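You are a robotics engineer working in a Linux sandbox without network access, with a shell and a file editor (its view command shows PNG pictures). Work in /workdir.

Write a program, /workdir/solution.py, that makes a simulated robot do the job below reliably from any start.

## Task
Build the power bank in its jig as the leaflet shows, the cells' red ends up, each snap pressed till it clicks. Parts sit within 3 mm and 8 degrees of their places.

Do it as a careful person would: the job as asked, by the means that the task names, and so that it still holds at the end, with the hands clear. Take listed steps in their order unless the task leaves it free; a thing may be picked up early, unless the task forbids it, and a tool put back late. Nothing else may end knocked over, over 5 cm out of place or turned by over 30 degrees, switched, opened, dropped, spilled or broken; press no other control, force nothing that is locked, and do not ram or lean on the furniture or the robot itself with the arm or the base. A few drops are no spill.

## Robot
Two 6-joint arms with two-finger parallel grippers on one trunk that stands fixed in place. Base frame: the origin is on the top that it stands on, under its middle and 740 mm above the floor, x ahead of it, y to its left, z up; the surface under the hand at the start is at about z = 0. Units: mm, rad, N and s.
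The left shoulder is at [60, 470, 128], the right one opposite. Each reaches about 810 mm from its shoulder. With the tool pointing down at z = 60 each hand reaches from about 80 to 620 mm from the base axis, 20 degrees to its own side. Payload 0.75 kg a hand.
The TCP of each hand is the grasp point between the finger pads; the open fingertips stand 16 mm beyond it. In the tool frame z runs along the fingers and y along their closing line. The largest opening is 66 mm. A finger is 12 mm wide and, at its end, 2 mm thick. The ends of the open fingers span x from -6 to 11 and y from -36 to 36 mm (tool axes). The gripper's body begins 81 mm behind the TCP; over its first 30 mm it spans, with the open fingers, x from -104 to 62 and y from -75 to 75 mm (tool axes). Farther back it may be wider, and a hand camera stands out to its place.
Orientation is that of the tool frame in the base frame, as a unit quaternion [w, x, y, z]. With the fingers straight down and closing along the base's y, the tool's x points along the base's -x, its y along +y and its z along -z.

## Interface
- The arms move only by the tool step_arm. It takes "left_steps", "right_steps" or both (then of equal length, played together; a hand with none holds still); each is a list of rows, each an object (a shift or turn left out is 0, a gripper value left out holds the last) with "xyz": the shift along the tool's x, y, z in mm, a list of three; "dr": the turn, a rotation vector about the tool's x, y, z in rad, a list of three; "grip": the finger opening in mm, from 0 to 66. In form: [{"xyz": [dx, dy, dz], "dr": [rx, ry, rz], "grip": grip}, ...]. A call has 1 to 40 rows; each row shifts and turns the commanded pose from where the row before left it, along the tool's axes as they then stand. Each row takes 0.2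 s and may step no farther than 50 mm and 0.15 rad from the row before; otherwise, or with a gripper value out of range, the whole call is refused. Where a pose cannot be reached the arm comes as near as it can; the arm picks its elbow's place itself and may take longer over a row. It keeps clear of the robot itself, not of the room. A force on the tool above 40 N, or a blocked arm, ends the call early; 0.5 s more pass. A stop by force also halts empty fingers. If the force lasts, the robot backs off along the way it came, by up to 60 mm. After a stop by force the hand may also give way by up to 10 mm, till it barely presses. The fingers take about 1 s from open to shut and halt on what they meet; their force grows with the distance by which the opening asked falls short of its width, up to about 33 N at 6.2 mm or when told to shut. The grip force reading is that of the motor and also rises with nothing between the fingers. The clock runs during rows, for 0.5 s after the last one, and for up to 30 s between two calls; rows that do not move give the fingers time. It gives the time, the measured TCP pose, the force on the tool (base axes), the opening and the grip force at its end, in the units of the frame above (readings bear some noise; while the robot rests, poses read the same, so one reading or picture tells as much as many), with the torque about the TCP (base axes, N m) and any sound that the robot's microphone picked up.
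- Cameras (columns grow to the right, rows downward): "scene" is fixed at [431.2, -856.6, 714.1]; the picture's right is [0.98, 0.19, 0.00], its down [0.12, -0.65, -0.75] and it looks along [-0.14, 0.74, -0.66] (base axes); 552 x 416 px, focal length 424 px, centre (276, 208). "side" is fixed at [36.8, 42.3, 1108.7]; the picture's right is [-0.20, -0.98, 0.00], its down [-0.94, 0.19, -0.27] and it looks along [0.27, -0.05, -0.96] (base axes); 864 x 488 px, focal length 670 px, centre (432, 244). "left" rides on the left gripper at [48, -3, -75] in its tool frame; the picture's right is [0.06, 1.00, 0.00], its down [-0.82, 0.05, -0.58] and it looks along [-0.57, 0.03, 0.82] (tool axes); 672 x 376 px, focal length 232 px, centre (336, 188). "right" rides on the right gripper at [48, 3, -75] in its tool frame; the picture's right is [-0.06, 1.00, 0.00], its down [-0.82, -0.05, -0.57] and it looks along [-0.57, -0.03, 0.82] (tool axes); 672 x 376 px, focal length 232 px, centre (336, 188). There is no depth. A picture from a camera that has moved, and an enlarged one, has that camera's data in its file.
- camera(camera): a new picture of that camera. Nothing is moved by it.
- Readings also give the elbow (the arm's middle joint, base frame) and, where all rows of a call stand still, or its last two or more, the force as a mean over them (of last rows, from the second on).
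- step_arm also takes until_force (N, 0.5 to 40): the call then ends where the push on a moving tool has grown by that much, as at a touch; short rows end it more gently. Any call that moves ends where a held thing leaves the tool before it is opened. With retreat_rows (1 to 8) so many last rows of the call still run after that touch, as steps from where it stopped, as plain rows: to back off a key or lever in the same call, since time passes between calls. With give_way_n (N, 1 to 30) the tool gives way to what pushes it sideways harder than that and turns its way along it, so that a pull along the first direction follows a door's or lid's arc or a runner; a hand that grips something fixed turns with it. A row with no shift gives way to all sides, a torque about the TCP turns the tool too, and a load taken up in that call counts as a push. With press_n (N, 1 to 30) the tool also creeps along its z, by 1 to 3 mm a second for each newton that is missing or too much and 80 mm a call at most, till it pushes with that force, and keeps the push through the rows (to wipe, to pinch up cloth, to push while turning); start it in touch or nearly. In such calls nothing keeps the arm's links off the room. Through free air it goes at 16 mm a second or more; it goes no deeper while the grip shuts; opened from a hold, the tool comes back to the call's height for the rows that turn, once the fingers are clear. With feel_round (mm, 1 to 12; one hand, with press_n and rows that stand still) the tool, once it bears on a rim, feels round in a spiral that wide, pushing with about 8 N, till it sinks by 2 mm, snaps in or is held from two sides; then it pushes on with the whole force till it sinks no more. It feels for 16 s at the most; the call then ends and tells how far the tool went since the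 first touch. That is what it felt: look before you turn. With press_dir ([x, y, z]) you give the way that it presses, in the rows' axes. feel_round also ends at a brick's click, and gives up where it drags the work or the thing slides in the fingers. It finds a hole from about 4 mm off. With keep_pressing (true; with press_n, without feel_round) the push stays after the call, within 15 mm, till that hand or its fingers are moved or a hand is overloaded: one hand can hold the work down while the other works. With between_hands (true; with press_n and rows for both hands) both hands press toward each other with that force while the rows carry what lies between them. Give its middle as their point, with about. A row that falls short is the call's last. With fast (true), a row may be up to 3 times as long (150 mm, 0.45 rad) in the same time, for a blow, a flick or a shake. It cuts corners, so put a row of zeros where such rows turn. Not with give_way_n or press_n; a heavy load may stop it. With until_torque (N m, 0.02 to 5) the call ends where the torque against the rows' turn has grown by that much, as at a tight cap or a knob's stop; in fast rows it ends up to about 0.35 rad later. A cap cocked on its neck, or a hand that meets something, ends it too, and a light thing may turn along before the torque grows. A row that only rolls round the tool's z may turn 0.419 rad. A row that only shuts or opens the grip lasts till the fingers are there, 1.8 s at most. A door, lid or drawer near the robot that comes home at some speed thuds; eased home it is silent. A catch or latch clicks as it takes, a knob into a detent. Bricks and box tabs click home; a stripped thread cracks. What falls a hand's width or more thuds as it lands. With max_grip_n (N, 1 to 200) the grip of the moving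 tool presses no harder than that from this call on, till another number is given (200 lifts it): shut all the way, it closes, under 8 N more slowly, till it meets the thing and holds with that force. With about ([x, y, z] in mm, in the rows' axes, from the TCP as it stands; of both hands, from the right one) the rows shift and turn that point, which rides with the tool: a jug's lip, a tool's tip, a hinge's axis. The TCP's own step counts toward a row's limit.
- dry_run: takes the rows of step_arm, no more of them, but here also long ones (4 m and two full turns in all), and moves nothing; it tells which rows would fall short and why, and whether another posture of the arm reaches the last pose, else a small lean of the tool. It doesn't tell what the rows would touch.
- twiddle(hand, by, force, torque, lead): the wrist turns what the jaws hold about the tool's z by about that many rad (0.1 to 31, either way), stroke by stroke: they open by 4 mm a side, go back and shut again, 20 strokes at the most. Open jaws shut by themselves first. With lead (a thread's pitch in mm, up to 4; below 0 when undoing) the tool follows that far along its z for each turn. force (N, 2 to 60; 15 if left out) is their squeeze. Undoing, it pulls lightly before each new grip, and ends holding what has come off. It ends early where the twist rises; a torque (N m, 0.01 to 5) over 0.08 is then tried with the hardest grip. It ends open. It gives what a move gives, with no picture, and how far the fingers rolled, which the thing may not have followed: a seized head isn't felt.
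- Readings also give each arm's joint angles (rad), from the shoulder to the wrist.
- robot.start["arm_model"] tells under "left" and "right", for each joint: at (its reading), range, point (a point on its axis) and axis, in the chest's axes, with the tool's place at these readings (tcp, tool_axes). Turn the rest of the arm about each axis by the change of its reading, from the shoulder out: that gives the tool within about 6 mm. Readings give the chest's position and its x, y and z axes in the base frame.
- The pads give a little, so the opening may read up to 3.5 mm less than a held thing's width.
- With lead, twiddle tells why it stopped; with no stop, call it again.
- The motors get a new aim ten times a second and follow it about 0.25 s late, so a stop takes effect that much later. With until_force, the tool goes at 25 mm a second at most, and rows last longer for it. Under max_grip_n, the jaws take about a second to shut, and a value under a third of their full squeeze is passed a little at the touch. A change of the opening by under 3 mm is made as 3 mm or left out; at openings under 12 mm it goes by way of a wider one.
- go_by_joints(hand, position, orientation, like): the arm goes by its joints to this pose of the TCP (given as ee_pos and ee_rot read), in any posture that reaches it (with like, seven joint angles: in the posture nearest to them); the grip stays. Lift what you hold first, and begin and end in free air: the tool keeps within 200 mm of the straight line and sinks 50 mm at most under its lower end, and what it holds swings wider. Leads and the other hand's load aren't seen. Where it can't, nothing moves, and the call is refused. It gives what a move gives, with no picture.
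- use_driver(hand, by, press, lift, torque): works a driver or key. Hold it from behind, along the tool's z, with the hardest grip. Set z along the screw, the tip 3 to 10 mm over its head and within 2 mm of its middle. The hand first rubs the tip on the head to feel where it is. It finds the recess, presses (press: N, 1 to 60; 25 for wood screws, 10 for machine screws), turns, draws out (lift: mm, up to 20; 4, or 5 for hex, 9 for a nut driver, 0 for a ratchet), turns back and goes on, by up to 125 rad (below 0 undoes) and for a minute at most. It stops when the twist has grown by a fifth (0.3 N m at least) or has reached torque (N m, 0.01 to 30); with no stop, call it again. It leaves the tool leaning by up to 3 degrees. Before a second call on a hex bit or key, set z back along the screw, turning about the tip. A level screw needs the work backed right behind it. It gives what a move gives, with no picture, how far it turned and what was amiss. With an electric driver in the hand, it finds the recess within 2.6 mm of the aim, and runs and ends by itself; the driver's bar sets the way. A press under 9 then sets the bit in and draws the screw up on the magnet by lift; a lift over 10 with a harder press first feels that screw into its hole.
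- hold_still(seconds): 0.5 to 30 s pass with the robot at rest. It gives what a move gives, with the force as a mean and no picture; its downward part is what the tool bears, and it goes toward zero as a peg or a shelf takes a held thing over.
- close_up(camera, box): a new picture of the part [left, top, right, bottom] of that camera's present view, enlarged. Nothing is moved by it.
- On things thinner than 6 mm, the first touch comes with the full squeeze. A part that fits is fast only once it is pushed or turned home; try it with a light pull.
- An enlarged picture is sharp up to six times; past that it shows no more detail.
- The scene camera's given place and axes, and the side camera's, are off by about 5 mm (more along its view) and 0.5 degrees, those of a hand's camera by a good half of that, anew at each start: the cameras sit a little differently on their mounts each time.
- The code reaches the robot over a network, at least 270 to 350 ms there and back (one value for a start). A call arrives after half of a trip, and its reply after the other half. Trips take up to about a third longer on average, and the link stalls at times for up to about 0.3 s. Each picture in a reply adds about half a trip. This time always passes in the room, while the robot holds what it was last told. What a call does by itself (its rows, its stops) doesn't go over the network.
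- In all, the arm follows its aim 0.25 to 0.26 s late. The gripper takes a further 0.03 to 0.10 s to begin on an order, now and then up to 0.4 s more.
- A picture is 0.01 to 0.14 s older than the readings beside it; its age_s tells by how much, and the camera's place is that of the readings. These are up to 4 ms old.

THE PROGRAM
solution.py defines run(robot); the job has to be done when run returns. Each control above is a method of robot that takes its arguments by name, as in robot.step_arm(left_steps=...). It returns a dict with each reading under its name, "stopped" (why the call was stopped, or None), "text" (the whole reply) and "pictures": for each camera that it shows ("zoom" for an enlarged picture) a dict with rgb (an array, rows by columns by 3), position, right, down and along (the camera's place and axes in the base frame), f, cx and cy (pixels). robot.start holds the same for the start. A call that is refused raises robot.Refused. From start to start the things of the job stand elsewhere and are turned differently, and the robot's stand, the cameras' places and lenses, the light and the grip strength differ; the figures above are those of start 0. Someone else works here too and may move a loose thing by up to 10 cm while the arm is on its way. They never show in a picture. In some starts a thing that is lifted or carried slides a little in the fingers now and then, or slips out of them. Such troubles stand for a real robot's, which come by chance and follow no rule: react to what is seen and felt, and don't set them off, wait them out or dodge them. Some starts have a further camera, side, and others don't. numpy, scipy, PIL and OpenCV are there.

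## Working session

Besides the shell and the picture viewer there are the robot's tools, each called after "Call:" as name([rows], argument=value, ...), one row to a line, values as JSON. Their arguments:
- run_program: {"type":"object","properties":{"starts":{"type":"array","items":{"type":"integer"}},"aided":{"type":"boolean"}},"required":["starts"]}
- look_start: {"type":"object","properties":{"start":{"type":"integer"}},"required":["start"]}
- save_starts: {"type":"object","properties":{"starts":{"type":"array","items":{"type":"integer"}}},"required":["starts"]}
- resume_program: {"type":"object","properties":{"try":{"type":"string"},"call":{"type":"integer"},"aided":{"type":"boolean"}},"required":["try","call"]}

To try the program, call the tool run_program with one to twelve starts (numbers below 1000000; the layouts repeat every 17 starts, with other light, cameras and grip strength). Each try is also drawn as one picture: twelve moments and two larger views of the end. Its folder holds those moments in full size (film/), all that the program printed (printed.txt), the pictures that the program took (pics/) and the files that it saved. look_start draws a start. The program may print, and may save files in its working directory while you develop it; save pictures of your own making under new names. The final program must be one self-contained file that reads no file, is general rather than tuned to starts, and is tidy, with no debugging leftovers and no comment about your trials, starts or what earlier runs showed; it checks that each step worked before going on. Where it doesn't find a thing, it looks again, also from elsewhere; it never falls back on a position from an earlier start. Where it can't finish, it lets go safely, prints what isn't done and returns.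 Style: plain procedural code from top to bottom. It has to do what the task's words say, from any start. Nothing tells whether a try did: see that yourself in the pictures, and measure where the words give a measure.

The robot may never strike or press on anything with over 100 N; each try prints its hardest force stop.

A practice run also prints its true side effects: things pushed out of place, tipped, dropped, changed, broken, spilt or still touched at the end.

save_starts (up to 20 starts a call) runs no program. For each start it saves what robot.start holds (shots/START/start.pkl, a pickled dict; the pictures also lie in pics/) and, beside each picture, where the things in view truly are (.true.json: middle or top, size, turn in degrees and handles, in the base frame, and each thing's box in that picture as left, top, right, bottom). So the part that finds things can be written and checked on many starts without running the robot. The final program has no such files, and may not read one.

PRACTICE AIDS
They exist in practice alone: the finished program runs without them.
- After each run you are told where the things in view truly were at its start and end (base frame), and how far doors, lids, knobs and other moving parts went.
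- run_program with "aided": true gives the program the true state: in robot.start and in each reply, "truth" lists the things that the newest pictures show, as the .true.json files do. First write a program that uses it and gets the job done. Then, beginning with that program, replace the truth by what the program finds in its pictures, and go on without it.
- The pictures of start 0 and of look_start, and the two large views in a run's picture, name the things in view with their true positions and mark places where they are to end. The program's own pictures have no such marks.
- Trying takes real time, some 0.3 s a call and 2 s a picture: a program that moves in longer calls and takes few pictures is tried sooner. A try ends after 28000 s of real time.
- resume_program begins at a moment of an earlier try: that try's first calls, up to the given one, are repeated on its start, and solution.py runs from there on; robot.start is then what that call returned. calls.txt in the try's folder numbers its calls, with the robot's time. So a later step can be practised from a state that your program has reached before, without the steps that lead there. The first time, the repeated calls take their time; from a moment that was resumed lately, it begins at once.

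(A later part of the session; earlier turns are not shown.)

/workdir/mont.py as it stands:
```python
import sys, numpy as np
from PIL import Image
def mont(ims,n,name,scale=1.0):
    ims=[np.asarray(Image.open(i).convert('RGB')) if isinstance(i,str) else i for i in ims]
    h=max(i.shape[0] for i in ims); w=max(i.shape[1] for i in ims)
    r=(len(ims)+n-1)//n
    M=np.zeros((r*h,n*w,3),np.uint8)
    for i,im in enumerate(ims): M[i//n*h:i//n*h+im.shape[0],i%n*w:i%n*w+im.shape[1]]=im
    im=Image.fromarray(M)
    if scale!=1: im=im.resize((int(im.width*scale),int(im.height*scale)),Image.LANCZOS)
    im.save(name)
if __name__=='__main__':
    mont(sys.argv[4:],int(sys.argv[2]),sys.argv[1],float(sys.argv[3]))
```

```bash
cd /workdir; ls; wc -l src/* dev/*.py; cat src/10_geometry.py src/20_shapes.py
```

```text
dev
mont.py
pics
runs
shots
solution.py
src
start0
view
  160 src/10_geometry.py
   61 src/20_shapes.py
  157 src/30_vision.py
   77 dev/base.py
   48 dev/cal1.py
   22 dev/rect.py
   18 dev/runs.py
    8 dev/t1.py
   42 dev/t2.py
   29 dev/t3.py
   48 dev/vis.py
  670 total
import math
from types import SimpleNamespace as Record

import cv2
import numpy as np
from scipy.optimize import least_squares
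from scipy.spatial import ConvexHull
from scipy.spatial.transform import Rotation

cv2.setNumThreads(1)

# ---------------------------------------------------------------- poses (4 x 4, mm and rad)

DEG = math.pi / 180
X, Y, Z = np.eye(3)
DOWN = np.diag([-1.0, 1.0, -1.0])
norm = np.linalg.norm


def turn(vector):
    return cv2.Rodrigues(np.asarray(vector, float))[0]


def turn_vector(rotation):
    return Rotation.from_matrix(rotation).as_rotvec()


def frame(position=(0, 0, 0), rotation=None):
    pose = np.eye(4)
    pose[:3, 3] = position
    if rotation is not None:
        pose[:3, :3] = rotation
    return pose


def flat(x, y, z, yaw=0.0):
    return frame((x, y, z), turn(Z * yaw))


def inverse(pose):
    return frame(-pose[:3, :3].T @ pose[:3, 3], pose[:3, :3].T)


def apply(pose, points):
    return np.asarray(points, float) @ pose[:3, :3].T + pose[:3, 3]


def nudge(pose, change):
    """The pose shifted and turned about its own origin, along the outer axes."""
    return frame(pose[:3, 3] + change[:3], turn(change[3:]) @ pose[:3, :3])


def difference(pose, reference):
    """The change that nudges the reference into the pose."""
    return np.r_[pose[:3, 3] - reference[:3, 3], turn_vector(pose[:3, :3] @ reference[:3, :3].T)]


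def raised(pose, height):
    return frame(pose[:3, 3] + Z * height, pose[:3, :3])


def yaw_of(pose):
    return math.atan2(pose[1, 0], pose[0, 0])


def tilt_of(pose):
    return math.acos(np.clip(pose[2, 2], -1, 1))


def unit(vectors):
    return vectors / (norm(vectors, axis=-1, keepdims=True) + 1e-9)


def spread(shift, height, lean, yaw):
    """Standard deviations of a pose, given in mm and degrees."""
    return np.array([shift, shift, height, lean * DEG, lean * DEG, yaw * DEG])


# ---------------------------------------------------------------- shapes made of convex solids

def solid(points, colour, spacing=2.0):
    """A convex solid with its planes and with sample points along its edges."""
    points = np.asarray(points, float)
    hull = ConvexHull(points)
    planes, plane_of = np.unique(np.round(hull.equations, 6), axis=0, return_inverse=True)
    printed = np.ptp(points[:, 2]) < 0.2
    samples = []
    for corners, neighbours, own in zip(hull.simplices, hull.neighbors, plane_of):
        for k, other in enumerate(plane_of[neighbours]):
            a, b = points[np.delete(corners, k)]
            sides = planes[[own, other], :3]
            if own >= other or (printed and sides[:, 2].max() < 0.9):
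                continue
            count = max(1, round(norm(b - a) / spacing))
            for i in range(count):
                samples.append(np.r_[a + (b - a) * (i + 0.5) / count, (b - a) / count, sides.ravel()])
    middle = (points.max(0) + points.min(0)) / 2
    return Record(points=points, planes=planes, colour=np.array(colour, float), samples=np.array(samples),
                  middle=middle, radius=norm(points - middle, axis=1).max())


def prism(outline, bottom, top, colour):
    return solid([(x, y, z) for x, y in outline for z in (bottom, top)], colour)


def block(x, y, length, width, bottom, top, colour, corner=0.0):
    angles = np.linspace(0, math.pi / 2, 5) if corner else [0.0]
    outline = [(x + sx * (length / 2 - corner + corner * math.cos(a)), y + sy * (width / 2 - corner + corner * math.sin(a)))
               for sx in (-1, 1) for sy in (-1, 1) for a in angles]
    return prism(outline, bottom, top, colour)


def disc(x, y, diameter, bottom, top, colour):
    count = 32 if diameter > 10 else 16
    radius = diameter / 2 / math.sqrt(math.cos(math.pi / count))
    angles = np.arange(count) * 2 * math.pi / count
    return prism(np.c_[x + radius * np.cos(angles), y + radius * np.sin(angles)], bottom, top, colour)


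def shape(*solids):
    points = np.vstack([s.points for s in solids])
    low, high = points.min(0), points.max(0)
    return Record(solids=solids, samples=np.vstack([s.samples for s in solids]), low=low, high=high,
                  middle=(low + high) / 2, radius=norm(high - low) / 2)


def thing(model, pose):
    return Record(shape=model, pose=pose)


def middle_of(item):
    return apply(item.pose, item.shape.middle)


def cast(origin, rays, things):
    """Distance, colour and owner of what each unit ray meets first; the table lies behind everything."""
    distance = np.full(len(rays), 1e4)
    colour = np.tile(np.array(TABLE, float), (len(rays), 1))
    owner = np.full(len(rays), -1)
    for number, item in enumerate(things):
        start = apply(inverse(item.pose), origin)
        local = rays @ item.pose[:3, :3]
        to_middle = item.shape.middle - start
        if (to_middle @ to_middle - (local @ to_middle) ** 2).min() > item.shape.radius ** 2:
            continue
        for part in item.shape.solids:
            to_middle = part.middle - start
            near = np.flatnonzero(to_middle @ to_middle - (local @ to_middle) ** 2 < part.radius ** 2)
            if not len(near):
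                continue
            slope = local[near] @ part.planes[:, :3].T + 1e-12
            reach = -(part.planes[:, :3] @ start + part.planes[:, 3]) / slope
            entries = np.where(slope < 0, reach, -1e9)
            enter, leave = entries.max(1), np.where(slope > 0, reach, 1e9).min(1)
            hit = (enter < leave) & (enter > 0) & (enter < distance[near])
            upward = part.planes[entries[hit].argmax(1), :3] @ item.pose[2, :3]
            distance[near[hit]], owner[near[hit]] = enter[hit], number
            colour[near[hit]] = part.colour * (0.62 + 0.38 * np.clip(upward, -0.3, 1))[:, None]
    return distance, colour, owner


# ---------------------------------------------------------------- the things of the job
# Each origin lies in the middle of the underside; x runs to the right of the leaflet's view from above.

TABLE, STEEL, WHITE, BLACK = (120, 155, 125), (175, 175, 172), (215, 212, 200), (28, 28, 28)
GREEN, RED, YELLOW, ORANGE = (45, 140, 65), (190, 45, 40), (220, 200, 75), (195, 100, 45)
PORT, TEAL, PAD, NAVY = (45, 60, 165), (85, 115, 125), (55, 100, 140), (20, 70, 135)
SOCKETS = [(21.5 * (i - 1.5), 21.5 * (j - 0.5)) for j in range(2) for i in range(4)]
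CORNERS = [(sx, sy) for sx in (-1, 1) for sy in (-1, 1)]
SIDES = (-1, 1)

JIG = shape(block(0, 0, 149.6, 103.8, 0, 6, STEEL, 6),
            *[disc(65 * sx, 42.1 * sy, 8.8, 6, 8.5, STEEL) for sx, sy in CORNERS],
            *[block(0, 34.7 * s, 88, 9.2, 6, 14.5, STEEL) for s in SIDES],
            *[block(56.2 * s, 0, 9.2, 48, 6, 14.5, STEEL) for s in SIDES],
            block(0, 0, 99.6, 56.6, 6, 10, (50, 50, 50), 3),
            *[block(0, 26.6 * s, 96, 3.4, 10, 16, BLACK) for s in SIDES],
            *[block(48.1 * s, 0, 3.4, 53, 10, 16, BLACK) for s in SIDES],
            *[block(0, 25.3 * s, 94.6, 1.2, 16, 21, BLACK) for s in SIDES],
            *[block(46.8 * s, 0, 1.2, 51.6, 16, 21, BLACK) for s in SIDES],
            *[disc(x, y, 12, 10, 10.1, STEEL) for x, y in SOCKETS])
LOWER = shape(block(0, 0, 90, 47, 0, 26, (72, 72, 76)), *[disc(x, y, 21, 26, 26.05, BLACK) for x, y in SOCKETS])
CELL = shape(disc(0, 0, 18.3, 0, 64.5, GREEN), disc(0, 0, 18.4, 57, 60, (150, 55, 30)),
             disc(0, 0, 14.5, 64.5, 64.6, WHITE), disc(0, 0, 7, 64.6, 65, (150, 150, 148)))
UPPER = shape(block(0, 0, 90, 47, 0, 15, ORANGE), *[disc(x, y, 6, 15, 15.05, STEEL) for x, y in SOCKETS],
              *[disc(39 * s, 0, 5.5, 15, 21, ORANGE) for s in SIDES])
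PLATE = shape(block(0, 0, 88, 44, 0, 2, YELLOW), *[block(0, 10.75 * s, 68, 6, 2, 2.05, (150, 148, 145)) for s in SIDES],
              *[disc(39 * s, 0, 6.6, 2, 2.05, (90, 85, 75)) for s in SIDES],
              *[block(31.2 * sx, 17 * sy, 1.3, 6, 2, 5, BLACK) for sx, sy in CORNERS],
              *[block(27 * sx, 21.2 * sy, 6, 1.3, 2, 5, BLACK) for sx, sy in CORNERS])
CIRCUIT = shape(block(0, 0, 60, 40, 0, 2, (28, 85, 48)),
                *[block(-20, 9 * s, 14, 7, 2, 14.8, (50, 85, 60)) for s in SIDES],
                *[block(-20, 9 * s, 14, 7, 14.8, 14.85, STEEL) for s in SIDES],
                *[block(-20, 9 * s, 12, 5, 14.85, 14.9, PORT) for s in SIDES],
                block(-2.5, -12, 8.5, 8.5, 2, 6, (72, 72, 72)),
                *[block(13 + 13.2 * s, 7, 1.3, 16, 2, 5, BLACK) for s in SIDES],
                *[block(13 + 9 * sx, 7 + 9.2 * sy, 6, 1.3, 2, 5, BLACK) for sx, sy in CORNERS],
                *[block(19 + 7.2 * s, -12, 1.3, 12, 2, 5, BLACK) for s in SIDES],
                *[block(19, -12 + 7.2 * s, 12, 1.3, 2, 5, BLACK) for s in SIDES])
DISPLAY = shape(block(0, 0, 24, 16, 0, 11, WHITE, 1), block(0, 0, 22, 14, 11, 11.05, BLACK),
                block(7.5, -2, 3, 4, 11.05, 11.1, TEAL))
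EMITTER = shape(disc(0, 0, 12, 0, 11, STEEL), disc(0, 0, 9.4, 11, 11.05, YELLOW))
KNOB = shape(disc(0, 0, 13, 0, 7, RED))
SLEEVE = shape(*[block(0, 27.75 * s, 100, 1.5, 0, 84, NAVY) for s in SIDES],
               *[block(49.25 * s, 0, 1.5, 57, 0, 84, NAVY) for s in SIDES])
CAP = shape(block(0, 0, 94, 51, 0, 7, BLACK), block(0, 0, 100, 57, 7, 12, (42, 42, 42), 3),
            *[block(-20, 9 * s, 15, 8, 12, 12.05, STEEL) for s in SIDES],
            *[block(-20, 9 * s, 13, 6, 12.05, 12.1, PORT) for s in SIDES],
            block(12, 7, 24, 16, 12, 12.05, TEAL, 2), disc(18, -12, 11, 12, 12.05, YELLOW))

# One finger, in the tool's axes with the jaws shut; the other is its mirror image.
WEDGE = [(9.5, 0, 16), (9.6, 1.5, 16), (-0.2, 0, 16), (-0.2, 1.5, 16),
         (24.5, 7.6, -57.6), (24, 36.2, -57.6), (-28.1, 8.1, -57.6), (-24, 36.2, -57.6)]
KNUCKLE = [(16 + 10.5 * math.cos(a), y, -49 + 10.5 * math.sin(a)) for a in np.arange(12) * math.pi / 6 for y in (7, 29)]
SLIDE = [(x, y, z) for x in (-25, 22) for y in (7.5, 33) for z in (-57.6, -80)]
FINGERS = {side: shape(*[solid(np.array(points) * [1, side, 1], (30, 35, 30)) for points in (WEDGE, KNUCKLE, SLIDE)])
           for side in SIDES}


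def fingers(tool, opening):
    return [thing(FINGERS[side], tool @ frame(Y * side * opening / 2)) for side in SIDES]
```

```bash
cd /workdir; cat src/30_vision.py; cat dev/base.py; cat dev/vis.py; cat dev/runs.py
```

```text
# ---------------------------------------------------------------- fitting shapes to the edges in pictures

def make_view(picture, pose):
    return Record(rgb=picture["rgb"].astype(np.float32), pose=pose, f=picture["f"],
                  centre=np.array([picture["cx"], picture["cy"]]), slopes={})


def project(view, points):
    local = apply(inverse(view.pose), points)
    return local[..., :2] / np.maximum(local[..., 2:], 1.0) * view.f + view.centre


def rays_of(view, pixels):
    return unit(np.c_[(pixels - view.centre) / view.f, np.ones(len(pixels))]) @ view.pose[:3, :3].T


def at_height(view, pixels, z):
    rays = rays_of(view, np.atleast_2d(pixels))
    return view.pose[:3, 3] + rays * ((z - view.pose[2, 3]) / np.minimum(rays[:, 2:], -0.05))


def in_picture(view, pixels, margin=3):
    return ((pixels > margin) & (pixels < np.array(view.rgb.shape[1::-1]) - margin)).all(-1)


def pixel_size(view, item):
    return max(apply(inverse(view.pose), middle_of(item))[2], 30.0) / view.f


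def read(image, pixels):
    grid = (pixels - 0.5).astype(np.float32)
    return cv2.remap(image, grid[..., 0], grid[..., 1], cv2.INTER_LINEAR, borderMode=cv2.BORDER_CONSTANT)


def slopes(view, blur):
    """Colour steps along columns and rows, relative to the brightness there."""
    blur = 0.8 * 1.5 ** max(0, round(math.log(blur / 0.8, 1.5)))
    if blur not in view.slopes:
        smooth = cv2.GaussianBlur(view.rgb, (0, 0), blur)
        level = cv2.GaussianBlur(view.rgb.mean(2), (0, 0), 2 * blur + 2)[..., None] + 25
        gain = 2.5 * math.hypot(blur, 0.9) / 8 / level
        view.slopes[blur] = [cv2.Sobel(smooth, -1, dx, 1 - dx) * gain for dx in (1, 0)]
    return view.slopes[blur]


def expected_edges(view, item, others, most=700):
    """The edge samples of a thing that should show in a picture, with the colour step across each."""
    samples = item.shape.samples
    eye = view.pose[:3, 3]
    to_eye = apply(inverse(item.pose), eye) - samples[:, :3]
    first, second = (samples[:, 6:9] * to_eye).sum(1) > 0, (samples[:, 9:] * to_eye).sum(1) > 0
    sharp = (samples[:, 6:9] * samples[:, 9:]).sum(1) < 0.75
    samples = samples[(first != second) | (first & second & sharp)]
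    samples = samples[in_picture(view, project(view, apply(item.pose, samples[:, :3])))]
    samples = samples[np.linspace(0, len(samples) - 1, min(most, len(samples))).astype(int)]
    if len(samples) < 8:
        return None
    points = apply(item.pose, samples[:, :3])
    pixels = project(view, points)
    along = project(view, points + samples[:, 3:6] @ item.pose[:3, :3].T) - pixels
    across = unit(along[:, ::-1] * [1, -1])
    depth = norm(points - eye, axis=1)
    sides = np.vstack([pixels + 1.3 * across, pixels - 1.3 * across])
    distance, colour, owner = cast(eye, rays_of(view, sides), [item] + list(others))
    distance, colour, owner = distance.reshape(2, -1), colour.reshape(2, -1, 3), owner.reshape(2, -1)
    step = (colour[0] - colour[1]) / (colour.mean((0, 2))[:, None] + 25)
    shows = (distance.min(0) > depth * (1 - 5 / view.f) - 0.5) & (norm(step, axis=1) > 0.25) & (owner == 0).any(0)
    if shows.sum() < 8:
        return None
    return Record(points=samples[shows, :3], across=across[shows], hue=unit(step[shows]),
                  weight=np.minimum(norm(along[shows], axis=1) / 4, 1) * np.minimum(norm(step[shows], axis=1), 1))


def edge_strength(view, edges, pixels, blur):
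    """How well the picture shows each edge (rows) at the given pixels (columns), from 0 to 1."""
    by_column, by_row = (read(image, pixels) for image in slopes(view, blur))
    step = by_column * edges.across[:, None, :1] + by_row * edges.across[:, None, 1:]
    fitting = np.einsum("nkc,nc->nk", step, edges.hue.astype(np.float32))
    fitting = np.maximum(1.6 * fitting - 0.6 * norm(step, axis=2), 0)
    return fitting / (fitting + 0.25)


def coarse_search(view, item, others, reach, yaws, step):
    """Slides and turns a thing over the table; gives the best score and pose."""
    ticks = np.arange(-math.ceil(reach / step), math.ceil(reach / step) + 1) * step
    shifts = np.array([(x, y, 0) for x in ticks for y in ticks if math.hypot(x, y) <= reach + step / 2])
    best = (0.0, item.pose)
    for yaw in yaws:
        pose = nudge(item.pose, np.r_[0, 0, 0, 0, 0, yaw])
        edges = expected_edges(view, thing(item.shape, pose), others, most=260)
        if edges is None:
            continue
        pixels = project(view, apply(pose, edges.points)[:, None] + shifts)
        strength = edge_strength(view, edges, pixels, 0.7 * step / pixel_size(view, item))
        scores = edges.weight @ strength / (edges.weight.sum() + 3)
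        if scores.max() > best[0]:
            best = (scores.max(), nudge(pose, np.r_[shifts[scores.argmax()], 0, 0, 0]))
    return best


def match_edges(view, edges, pose, reach):
    """For each edge sample: how far across it the picture's edge lies (pixels), and how clear that is."""
    offsets = np.linspace(-reach, reach, 2 * min(math.ceil(reach), 12) + 1)
    pixels = project(view, apply(pose, edges.points))
    strength = edge_strength(view, edges, pixels[:, None] + edges.across[:, None] * offsets[:, None], reach / 8)
    peaks = np.zeros_like(strength)
    inner = strength[:, 1:-1]
    peaks[:, 1:-1] = inner * (inner >= strength[:, :-2]) * (inner > strength[:, 2:])
    best = np.clip((peaks * (1 - 0.5 * (offsets / reach) ** 2)).argmax(1), 1, len(offsets) - 2)
    rows = np.arange(len(best))
    before, at, after = (strength[rows, best + k] for k in (-1, 0, 1))
    between = np.clip((after - before) / (2 * (2 * at - before - after) + 1e-6), -0.5, 0.5)
    return offsets[best] + between * (offsets[1] - offsets[0]), peaks[rows, best]


def edge_jacobian(view, edges, pose):
    points = apply(pose, edges.points)
    local = apply(inverse(view.pose), points)
    pull = np.c_[edges.across, -(edges.across * local[:, :2]).sum(1) / local[:, 2]] * view.f / local[:, 2:]
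    pull = pull @ view.pose[:3, :3].T
    return np.c_[pull, np.cross(points - pose[:3, 3], pull)]


def fit(views, item, others, prior, reach=3.0, mean=None):
    """Refines the pose of a thing; gives the pose, the share of its edges that agree, and the covariance.

    prior holds standard deviations (or a covariance) about mean; reach is how far off the edges may be, in mm.
    """
    pose = item.pose
    mean = pose if mean is None else mean
    stiffness = np.diag(1 / prior ** 2) if prior.ndim == 1 else np.linalg.inv(prior)
    normal, agree, total = stiffness, 0.0, 0.0
    for stage, share in enumerate((1, 0.8, 0.55, 0.35, 0.2, 0, 0)):
        if stage in (0, 3, 5):
            expected = [expected_edges(view, thing(item.shape, pose), others) for view in views]
        found = []
        for view, edges in zip(views, expected):
            if edges is not None:
                size = pixel_size(view, item)
                span = max(share * reach / size, 0.6 / size, 2.5)
                offset, clear = match_edges(view, edges, pose, span)
                found.append((edge_jacobian(view, edges, pose), offset, clear, edges.weight, np.full(len(clear), span)))
        if not found:
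            return Record(pose=item.pose, quality=0.0, support=0.0, covariance=np.linalg.inv(stiffness))
        jacobian, offset, clear, weight, span = (np.concatenate(column) for column in zip(*found))
        change, away = np.zeros(6), difference(pose, mean)
        for width in (0.6, 0.4, 0.3, 0.25):
            miss = (offset - jacobian @ change) / (width * span)
            trust = weight * clear * (clear > 0.12) / (1 + miss ** 2) ** 2 / (0.35 * span) ** 2
            normal = jacobian.T @ (jacobian * trust[:, None]) + stiffness
            change = np.linalg.solve(normal, jacobian.T @ (trust * offset) - stiffness @ away)
        pose = nudge(pose, change)
        agree = weight @ ((clear > 0.2) & (abs(offset - jacobian @ change) < 0.6 * span))
        total = weight.sum()
    return Record(pose=pose, quality=agree / (total + 1), support=agree, covariance=np.linalg.inv(normal))

import numpy as np, pickle, math, time
from scipy.spatial.transform import Rotation as Rot
def q2R(q): return Rot.from_quat([q[1],q[2],q[3],q[0]]).as_matrix()
def R2q(R):
    q=Rot.from_matrix(R).as_quat(); return [float(q[3]),float(q[0]),float(q[1]),float(q[2])]
def rv(v): return Rot.from_rotvec(v).as_matrix()
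def lg(R): return Rot.from_matrix(R).as_rotvec()
def T(R=None,p=(0,0,0)):
    M=np.eye(4)
    if R is not None: M[:3,:3]=R
    M[:3,3]=p; return M
def inv(M):
    return T(M[:3,:3].T,-M[:3,:3].T@M[:3,3])
DOWN=np.diag([-1.,1,-1])
def Rz(a): return rv([0,0,a])
def Rx(a): return rv([a,0,0])
def Ry(a): return rv([0,a,0])
D=math.pi/180
class Log:
    def __init__(s,robot):
        s.tag=None; s.robot=robot; s.start=robot.start; s.Refused=robot.Refused; s.log=[('start',{},s.strip(robot.start))]; s.tag=None
    def strip(s,r):
        r=dict(r); r['pictures']={k:{a:b for a,b in v.items() if a!='rgb'} for k,v in r.get('pictures',{}).items()}; r['tag']=getattr(s,'tag',None); r['wall']=time.time(); return r
    def __getattr__(s,n):
        def f(**k):
            r=getattr(s.robot,n)(**k); s.log.append((n,k,s.strip(r))); return r
        return f
    def save(s): pickle.dump(s.log,open('log.pkl','wb'))
def pose(r,h): return T(q2R(r[h+'_ee_rot']),r[h+'_ee_pos'])
def rows_to(A,B,step=35,turn=0.12,n=None):
    w=lg(A[:3,:3].T@B[:3,:3]); d=B[:3,3]-A[:3,3]
    n=n or max(1,math.ceil(np.linalg.norm(d)/step),math.ceil(np.linalg.norm(w)/turn))
    return [{"xyz":((A[:3,:3]@rv(w*i/n)).T@d/n).tolist(),"dr":(w/n).tolist()} for i in range(n)]
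class Arm:
    def __init__(s,robot,h): s.r=robot; s.h=h; s.cmd=pose(robot.start,h); s.last=robot.start
    def go(s,B,still=1,grip=None,step=35,**k):
        rows=rows_to(s.cmd,B,step)+[{} for _ in range(still)]
        if grip is not None: rows[0]['grip']=grip
        s.last=s.r.step_arm(**{s.h+'_steps':rows},**k); s.cmd=B.copy(); return s.last
    def pose(s): return pose(s.last,s.h)
IDX=[0,1,3,4,5,6]
class Kin:
    def __init__(s,start,h):
        m=start['arm_model'][h]; C=T(np.array(start['chest axes']).T,start['chest position']); C=T(None,[0,0,128.])
        s.q0=np.array(m['at'])[IDX]; s.ax=np.array(m['axis'])[IDX]; s.ax/=np.linalg.norm(s.ax,axis=1)[:,None]
        s.pt=np.array(m['point'])[IDX]+C[:3,3]; s.rng=np.array(m['range'])[IDX]
        s.M=C@T(Rot.from_matrix(np.array(m['tool_axes']).T).as_matrix(),m['tcp'])
    def fk(s,q,jac=False):
        A=np.eye(4); ax=[];pt=[]
        for a,p,d in zip(s.ax,s.pt,q-s.q0):
            ax.append(A[:3,:3]@a); pt.append(A[:3,:3]@p+A[:3,3])
            R=rv(a*d); A=A@T(R,p-R@p)
        A=A@s.M
        if not jac: return A
        ax=np.array(ax);pt=np.array(pt)
        return A,np.vstack([np.cross(ax,A[:3,3]-pt).T,ax.T])
    def ik(s,B,q):
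        q=np.array(q,float)
        for i in range(50):
            A,J=s.fk(q,True); e=np.r_[B[:3,3]-A[:3,3],lg(B[:3,:3]@A[:3,:3].T)]
            d=np.linalg.solve(J,e); m=abs(d).max(); q+=d*min(1,0.3/max(m,1e-9))
            if m<1e-6:break
        return q
def joints(r,h): return np.array(r[h+'_joint angles'])[IDX]
def campose(p): return T(np.array([p['right'],p['down'],p['along']]).T,p['position'])
def proj(p,X,C=None):
    C=campose(p) if C is None else C
    Y=(np.asarray(X,float)-C[:3,3])@C[:3,:3]
    return Y[...,:2]/Y[...,2:]*p['f']+[p['cx'],p['cy']]
def zoom_at(robot,cam,p,X,rad,C=None,size=None):
    C=campose(p) if C is None else C
    W,H=2*p['cx'],2*p['cy']
    u=proj(p,X,C); d=((np.asarray(X,float)-C[:3,3])@C[:3,:3])[2]
    h=min(max(rad*p['f']/d,H/12),H/2); w=h*W/H
    u=np.clip(u,[w,h],[W-w,H-h])
    return robot.close_up(camera=cam,box=[int(round(u[0]-w)),int(round(u[1]-h)),int(round(u[0]+w)),int(round(u[1]+h))])
def hand_eye(start,h): return inv(pose(start,h))@campose(start['pictures'][h])
import sys,glob; sys.path.insert(0,'/workdir/dev')
from runs import *
import base
for _f in sorted(glob.glob('/workdir/src/*.py')): exec(compile(open(_f).read(),_f,'exec'))
np.set_printoptions(precision=2,suppress=True,linewidth=200)
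def V(p,pose=None): return make_view(p,base.campose(p) if pose is None else pose)
def draw(view,items,others=(),gamma=.7,scale=1):
    im=(255*(view.rgb/255)**gamma).astype(np.uint8)
    if scale!=1: im=cv2.resize(im,None,fx=scale,fy=scale,interpolation=cv2.INTER_CUBIC)
    for it in items:
        e=expected_edges(view,it,[o for o in list(items)+list(others) if o is not it],most=1500)
        if e is None: continue
        sp=max(2.5,.6/pixel_size(view,it))
        off,cl=match_edges(view,e,it.pose,sp)
        for u,o,c in zip(project(view,apply(it.pose,e.points)),off,cl):
            cv2.circle(im,(int((u[0]*scale-.5)*8),int((u[1]*scale-.5)*8)),6,(0,255,255) if c>.2 and abs(o)<.6*sp else (255,0,255),-1,8,3)
    return im
def geom(model,obs,iters=4,reach=1.5,fixed=()):
    """obs: list of (view,pose,others). Fits each solid's bounding box."""
    S=list(model.solids); n=len(S); poses=[o[1] for o in obs]
    box0=np.array([np.r_[s.points.min(0),s.points.max(0)] for s in S]); box=box0.copy()
    for it in range(iters):
        cur=[]
        for s,b0,b in zip(S,box0,box):
            lo,hi=b[:3],np.maximum(b[3:],b[:3]+.04)
            if b0[5]-b0[2]<.2: lo=lo.copy(); lo[2]=hi[2]-(b0[5]-b0[2])
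            cur.append(solid(lo+(s.points-b0[:3])/(b0[3:]-b0[:3])*(hi-lo),s.colour,1.0))
        m=shape(*cur); sid=np.concatenate([[i]*len(s.samples) for i,s in enumerate(cur)])
        from scipy.spatial import cKDTree
        tree=cKDTree(m.samples[:,:3]); N=6*n+6*len(obs); H=np.zeros((N,N)); g=np.zeros(N)
        for k,(v,_,oth) in enumerate(obs):
            e=expected_edges(v,thing(m,poses[k]),oth,most=4000)
            if e is None: continue
            sp=max(2.5,reach*(1-.7*it/max(iters-1,1))/pixel_size(v,thing(m,poses[k])))
            off,cl=match_edges(v,e,poses[k],sp); Jp=edge_jacobian(v,e,poses[k]); i=sid[tree.query(e.points)[1]]
            pull=Jp[:,:3]@poses[k][:3,:3]; fr=np.clip((e.points-box[i,:3])/np.maximum(box[i,3:]-box[i,:3],1e-3),0,1)
            fr[(box0[i,5]-box0[i,2])<.2,2]=1
            J=np.zeros((len(i),N)); r=np.arange(len(i))
            for a in range(3): J[r,6*i+a]=pull[:,a]*(1-fr[:,a]); J[r,6*i+3+a]=pull[:,a]*fr[:,a]
            J[:,6*n+6*k:6*n+6*k+6]=Jp; w=e.weight*cl*(cl>.15)/(1+(off/(.6*sp))**2)
            H+=J.T@(J*w[:,None]); g+=J.T@(w*off)
        pr=np.full((n,6),.3)
        for f in fixed: pr[f]=1e5
        H[np.arange(6*n),np.arange(6*n)]+=pr.ravel(); g[:6*n]-=pr.ravel()*(box-box0).ravel(); H+=1e-3*np.eye(N)
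        dx=np.linalg.solve(H,g); box+=dx[:6*n].reshape(n,6); poses=[nudge(p,dx[6*n+6*k:6*n+6*k+6]) for k,p in enumerate(poses)]
    sd=np.sqrt(np.diag(np.linalg.inv(H)))[:6*n].reshape(n,6)
    for i,(b,s) in enumerate(zip(box,sd)): print(i,'c %.2f %.2f size %.2f %.2f z %.2f %.2f'%((b[0]+b[3])/2,(b[1]+b[4])/2,b[3]-b[0],b[4]-b[1],b[2],b[5]),' sd',np.round(s,1))
    return m,poses
import pickle,glob,json,os,numpy as np,sys
from PIL import Image
sys.path.insert(0,'/workdir')
from mont import mont
FILES={}
def load(n):
    d=glob.glob(f'/workdir/runs/{n:03d}_*')[0]
    L=pickle.load(open(d+'/log.pkl','rb'))
    fs=sorted(glob.glob(d+'/pics/*.png'),key=lambda f:int(os.path.basename(f).split('_')[0]))
    fs=[f for f in fs if int(os.path.basename(f).split('_')[0])>0]
    idx=[i for i,(n,k,r) in enumerate(L) if i>0 and r['pictures']]
    if len(fs)!=len(idx): print('picture count differs',len(fs),len(idx))
    FILES[d]=dict(zip(idx[::-1],fs[::-1]))
    return d,L
def picf(f):
    p=json.load(open(f[:-4]+'.json')); p={k:(np.array(v) if isinstance(v,list) else v) for k,v in p.items()}
    p['rgb']=np.asarray(Image.open(f).convert('RGB')); return p
def pic(d,i): return picf(FILES[d][i])
```

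```bash
cd /workdir; cat solution.py; cat dev/cal1.py dev/t3.py; cat mont.py; ls runs; cat shots/0/*.true.json | head -60; ls shots/0 shots/0/pics
```

```text
import sys; sys.path.insert(0,'/workdir/dev')
from base import *
def run(robot):
    robot=Log(robot)
    try: main(robot)
    finally: robot.save()
def main(robot):
    st=robot.start
    A={h:Arm(robot,h) for h in('left','right')}
    HE={h:hand_eye(st,h) for h in A}
    park={'left':T(DOWN,[200,400,300]),'right':T(DOWN,[200,-400,300])}
    for h in A: A[h].go(park[h])
    th={t['name']:t for t in st['truth']['things']} if isinstance(st['truth'],dict) else {t['name']:t for t in st['truth']}
    th['knob']={'centre':[282,-212,16],'size':[13,13,7]}
    th['round cell']={'centre':[227,65,33],'size':[60,13,7]}
    th['jig']={'centre':[283,15,10],'size':[130,13,7]}
    th['rack']={'centre':[283,250,10],'size':[130,13,7]}
    for n,t in th.items():
        robot.tag=('side',n); zoom_at(robot,'side',st['pictures']['side'],t['centre'],t['size'][0]*.7)
    def view(h,X,height,yaw,tilt,ahead,rad):
        R=Rz(yaw)@Ry(-tilt)@DOWN
        cam=np.array(X,float)+Rz(yaw)@np.array([-ahead,0,0])+[0,0,height]
        B=T(R,cam-R@HE[h][:3,3])
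        A[h].go(B,still=3)
        zoom_at(robot,h,st['pictures'][h],X,rad,A[h].pose()@HE[h])
    for n,t in th.items():
        h='left' if t['centre'][1]>200 else 'right'
        if h=='left': A['right'].go(park['right'])
        for k,(yaw,tilt,ahead,hh) in enumerate([(0,0,25,190),((50 if h=='right' else -50)*D,15*D,130,190)]):
            robot.tag=('hand',n,k)
            view(h,t['centre'],hh,yaw,tilt,ahead,t['size'][0]*.65+8)
        if h=='left': A['left'].go(park['left'])
    rng=np.random.default_rng(0)
    for h in ('right','left'):
        for o in A: A[o].go(park[o])
        for i in range(30):
            robot.tag=('cal',h,i)
            view(h,th['jig']['centre']+rng.uniform(-1,1,3)*[0,40,0],rng.uniform(185,260),rng.uniform(-110,110)*D,rng.uniform(-10,20)*D,rng.uniform(30,70),65)
import sys; sys.path.insert(0,'/workdir/dev')
from runs import *; from base import *
import cv2, itertools
np.set_printoptions(precision=2,suppress=True,linewidth=200)
GRID=np.array([[(i-1.5)*21.5,(j-.5)*21.5,0] for j in range(2) for i in range(4)])
def discs(p):
    g=p['rgb'].astype(np.float32).mean(2); out=[]
    for th in (70,90,110):
        cs,_=cv2.findContours((cv2.GaussianBlur(g,(0,0),.7)>th).astype(np.uint8),cv2.RETR_LIST,cv2.CHAIN_APPROX_NONE)
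        for c in cs:
            if len(c)<20 or len(c)>300: continue
            e=cv2.fitEllipse(c); a=cv2.contourArea(c)
            if e[1][0]<3 or abs(a/(np.pi*e[1][0]*e[1][1]/4)-1)>.04 or e[1][0]/e[1][1]<.45: continue
            m=np.zeros(g.shape,np.uint8); cv2.ellipse(m,(e[0],(e[1][0]+8,e[1][1]+8),e[2]),1,-1)
            m2=np.zeros(g.shape,np.uint8); cv2.ellipse(m2,(e[0],(e[1][0]+4,e[1][1]+4),e[2]),1,-1)
            bg=np.median(g[(m>0)&(m2==0)]); fg=g[int(e[0][1]),int(e[0][0])]
            if bg>90 or fg<bg+35 or np.percentile(g[(m>0)&(m2==0)],95)>bg+20: continue
            w=np.clip(((g-bg)/(fg-bg)-.25)*2,0,1)*m2; yy,xx=np.indices(g.shape)
            u=np.array([(w*xx).sum(),(w*yy).sum()])/w.sum()+.5
            if all(np.linalg.norm(u-o)>5 for o in out): out.append(u)
    return np.array(out)
def solve(p,J):
    u=discs(p)
    if len(u)<6: return None
    C=campose(p); pr=proj(p,GRID@J[:3,:3].T+J[:3,3]); best=None
    for a in u:
        for b in pr:
            dd=np.linalg.norm((pr+a-b)[:,None]-u,axis=2); s=np.minimum(dd.min(1),15).sum()+.02*np.linalg.norm(a-b)
            if best is None or s<best[0]: best=(s,dd)
    dd=best[1]; ok=dd.min(1)<15
    if ok.sum()<8: return None
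    K=np.array([[p['f'],0,p['cx']],[0,p['f'],p['cy']],[0,0,1]]); X=inv(C)@J
    _,r,t=cv2.solvePnP(GRID[ok],u[dd.argmin(1)][ok],K,None,lg(X[:3,:3]).reshape(3,1).copy(),X[:3,3].reshape(3,1).copy(),True)
    X=T(rv(r.ravel()),t.ravel()); err=proj(p,GRID[ok],inv(X))-u[dd.argmin(1)][ok]
    return X,np.sqrt((err**2).mean())
if __name__=='__main__':
    d,L=load(6)
    p=picf("/workdir/runs/003_start4/pics/007_zoom.png"); J=T(Rz(-90*D),[312,45,8]); X,e=solve(p,J); J=campose(p)@X; print(J,e)
    J=T(Rz(np.arctan2(J[1,0],J[0,0])),J[:3,3]*[1,1,0]+[0,0,8])
    data=[]
    for i,(n,k,r) in enumerate(L):
        if n=='close_up' and r['tag'][0]=='cal':
            p=pic(d,i); s=solve(p,J); h=r['tag'][1]
            if s is None: continue
            Ct=J@inv(s[0]); C=campose(p); rr=L[i-1][2]; P=pose(rr,h); Pt=Ct@inv(C)@P
            print(h[0],i,round(s[1],2),Pt[:3,3]-P[:3,3],lg(Pt[:3,:3]@P[:3,:3].T)/D,lg(P[:3,:3].T@Pt[:3,:3])/D,joints(rr,h))
            data.append((h,i,Ct,C,P,joints(rr,h)))
    pickle.dump((J,data),open('/workdir/dev/cal6.pkl','wb'))
exec(open('/workdir/dev/vis.py').read())
d,L=load(6); J0,data=pickle.load(open('dev/cal6.pkl','rb')); J=flat(J0[0,3],J0[1,3],0,yaw_of(J0))
st=L[0][2]; K={h:base.Kin(st,h) for h in('left','right')}
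def HE(r,i,h): return inverse(base.pose(L[i-1][2],h))@base.campose(r['pictures']['zoom'])
cal=[(i,r['tag'][1]) for i,(n,k,r) in enumerate(L) if n=='close_up' and r['tag'][0]=='cal']
for h in K:
    a=np.array([np.r_[HE(L[i][2],i,h)[:3,3],turn_vector(HE(L[i][2],i,h)[:3,:3])/DEG] for i,hh in cal if hh==h]); print(h,a.mean(0),a.std(0))
def model(x,h,P,C,q):
    q=K[h].ik(P,q); return K[h].fk(q+x[:6])@inverse(P)@C@frame(x[6:9],turn(x[9:12]))
obs=[(h,i,Ct@frame(),C,P,q) for h,i,Ct,C,P,q in data]; obs=[(h,i,raised(Ct,2.1),C,P,q) for h,i,Ct,C,P,q in obs]
def solve(obs,x0):
    def res(x):
        Jx=nudge(J,np.r_[x[24:26],0,0,0,x[26]]); r=[]
        for h,i,Ct,C,P,q in obs:
            Cm=model(x[12*(h=='right'):][:12],h,P,C,q); r.append(difference(inverse(Cm)@Jx,inverse(Ct)@J)/np.r_[.5,.5,.5,[.2*DEG]*3])
        return np.r_[np.concatenate(r),x/np.r_[np.tile([.05]*6+[2,2,3]+[.3*DEG]*3,2),10,10,.05]]
    r=least_squares(res,x0,loss='soft_l1',x_scale='jac'); return r.x,r.fun[:6*len(obs)].reshape(-1,6)
x,r=solve(obs,np.zeros(27)); 
new=[]
for i,h in cal:
    P=base.pose(L[i-1][2],h); p=pic(d,i); C=base.campose(p); q=base.joints(L[i-1][2],h); Jx=nudge(J,np.r_[x[24:26],0,0,0,x[26]])
    Cm=model(x[12*(h=='right'):][:12],h,P,C,q); v=V(p,Cm); F=fingers(Cm@inverse(C)@P,66)
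    s,ps=coarse_search(v,thing(JIG,Jx),F,6,[0],1.0)
    f=fit([v],thing(JIG,ps),F,spread(5,5,2,2),2.0)
    if f.quality>.55 and f.support>60: new.append((h,i,J@inverse(f.pose)@Cm,C,P,q))
    else: print('bad',i,s,f.quality,f.support)
x,r=solve(new,x); print(len(new)); print(x[:6]/DEG,x[6:9],x[9:12]/DEG); print(x[12:18]/DEG,x[18:21],x[21:24]/DEG,x[24:]); r=r*[.5,.5,.5,.2,.2,.2]; print(r.std(0)); 
for o,e in list(zip(new,r))[::3]: print(o[0][0],o[1],e,o[5])
pickle.dump((J,new,x),open('dev/cal6b.pkl','wb'))
import sys, numpy as np
from PIL import Image
def mont(ims,n,name,scale=1.0):
    ims=[np.asarray(Image.open(i).convert('RGB')) if isinstance(i,str) else i for i in ims]
    h=max(i.shape[0] for i in ims); w=max(i.shape[1] for i in ims)
    r=(len(ims)+n-1)//n
    M=np.zeros((r*h,n*w,3),np.uint8)
    for i,im in enumerate(ims): M[i//n*h:i//n*h+im.shape[0],i%n*w:i%n*w+im.shape[1]]=im
    im=Image.fromarray(M)
    if scale!=1: im=im.resize((int(im.width*scale),int(im.height*scale)),Image.LANCZOS)
    im.save(name)
if __name__=='__main__':
    mont(sys.argv[4:],int(sys.argv[2]),sys.argv[1],float(sys.argv[3]))
002_start4
003_start4
004_start4
005_start4
006_start4
shots/0:
pics
start.pkl

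shots/0/pics:
000_left.json
000_left.png
000_left.true.json
000_right.json
000_right.png
000_right.true.json
000_scene.json
000_scene.png
000_scene.true.json
000_side.json
000_side.png
000_side.true.jsoncat: 'shots/0/*.true.json': No such file or directory
```

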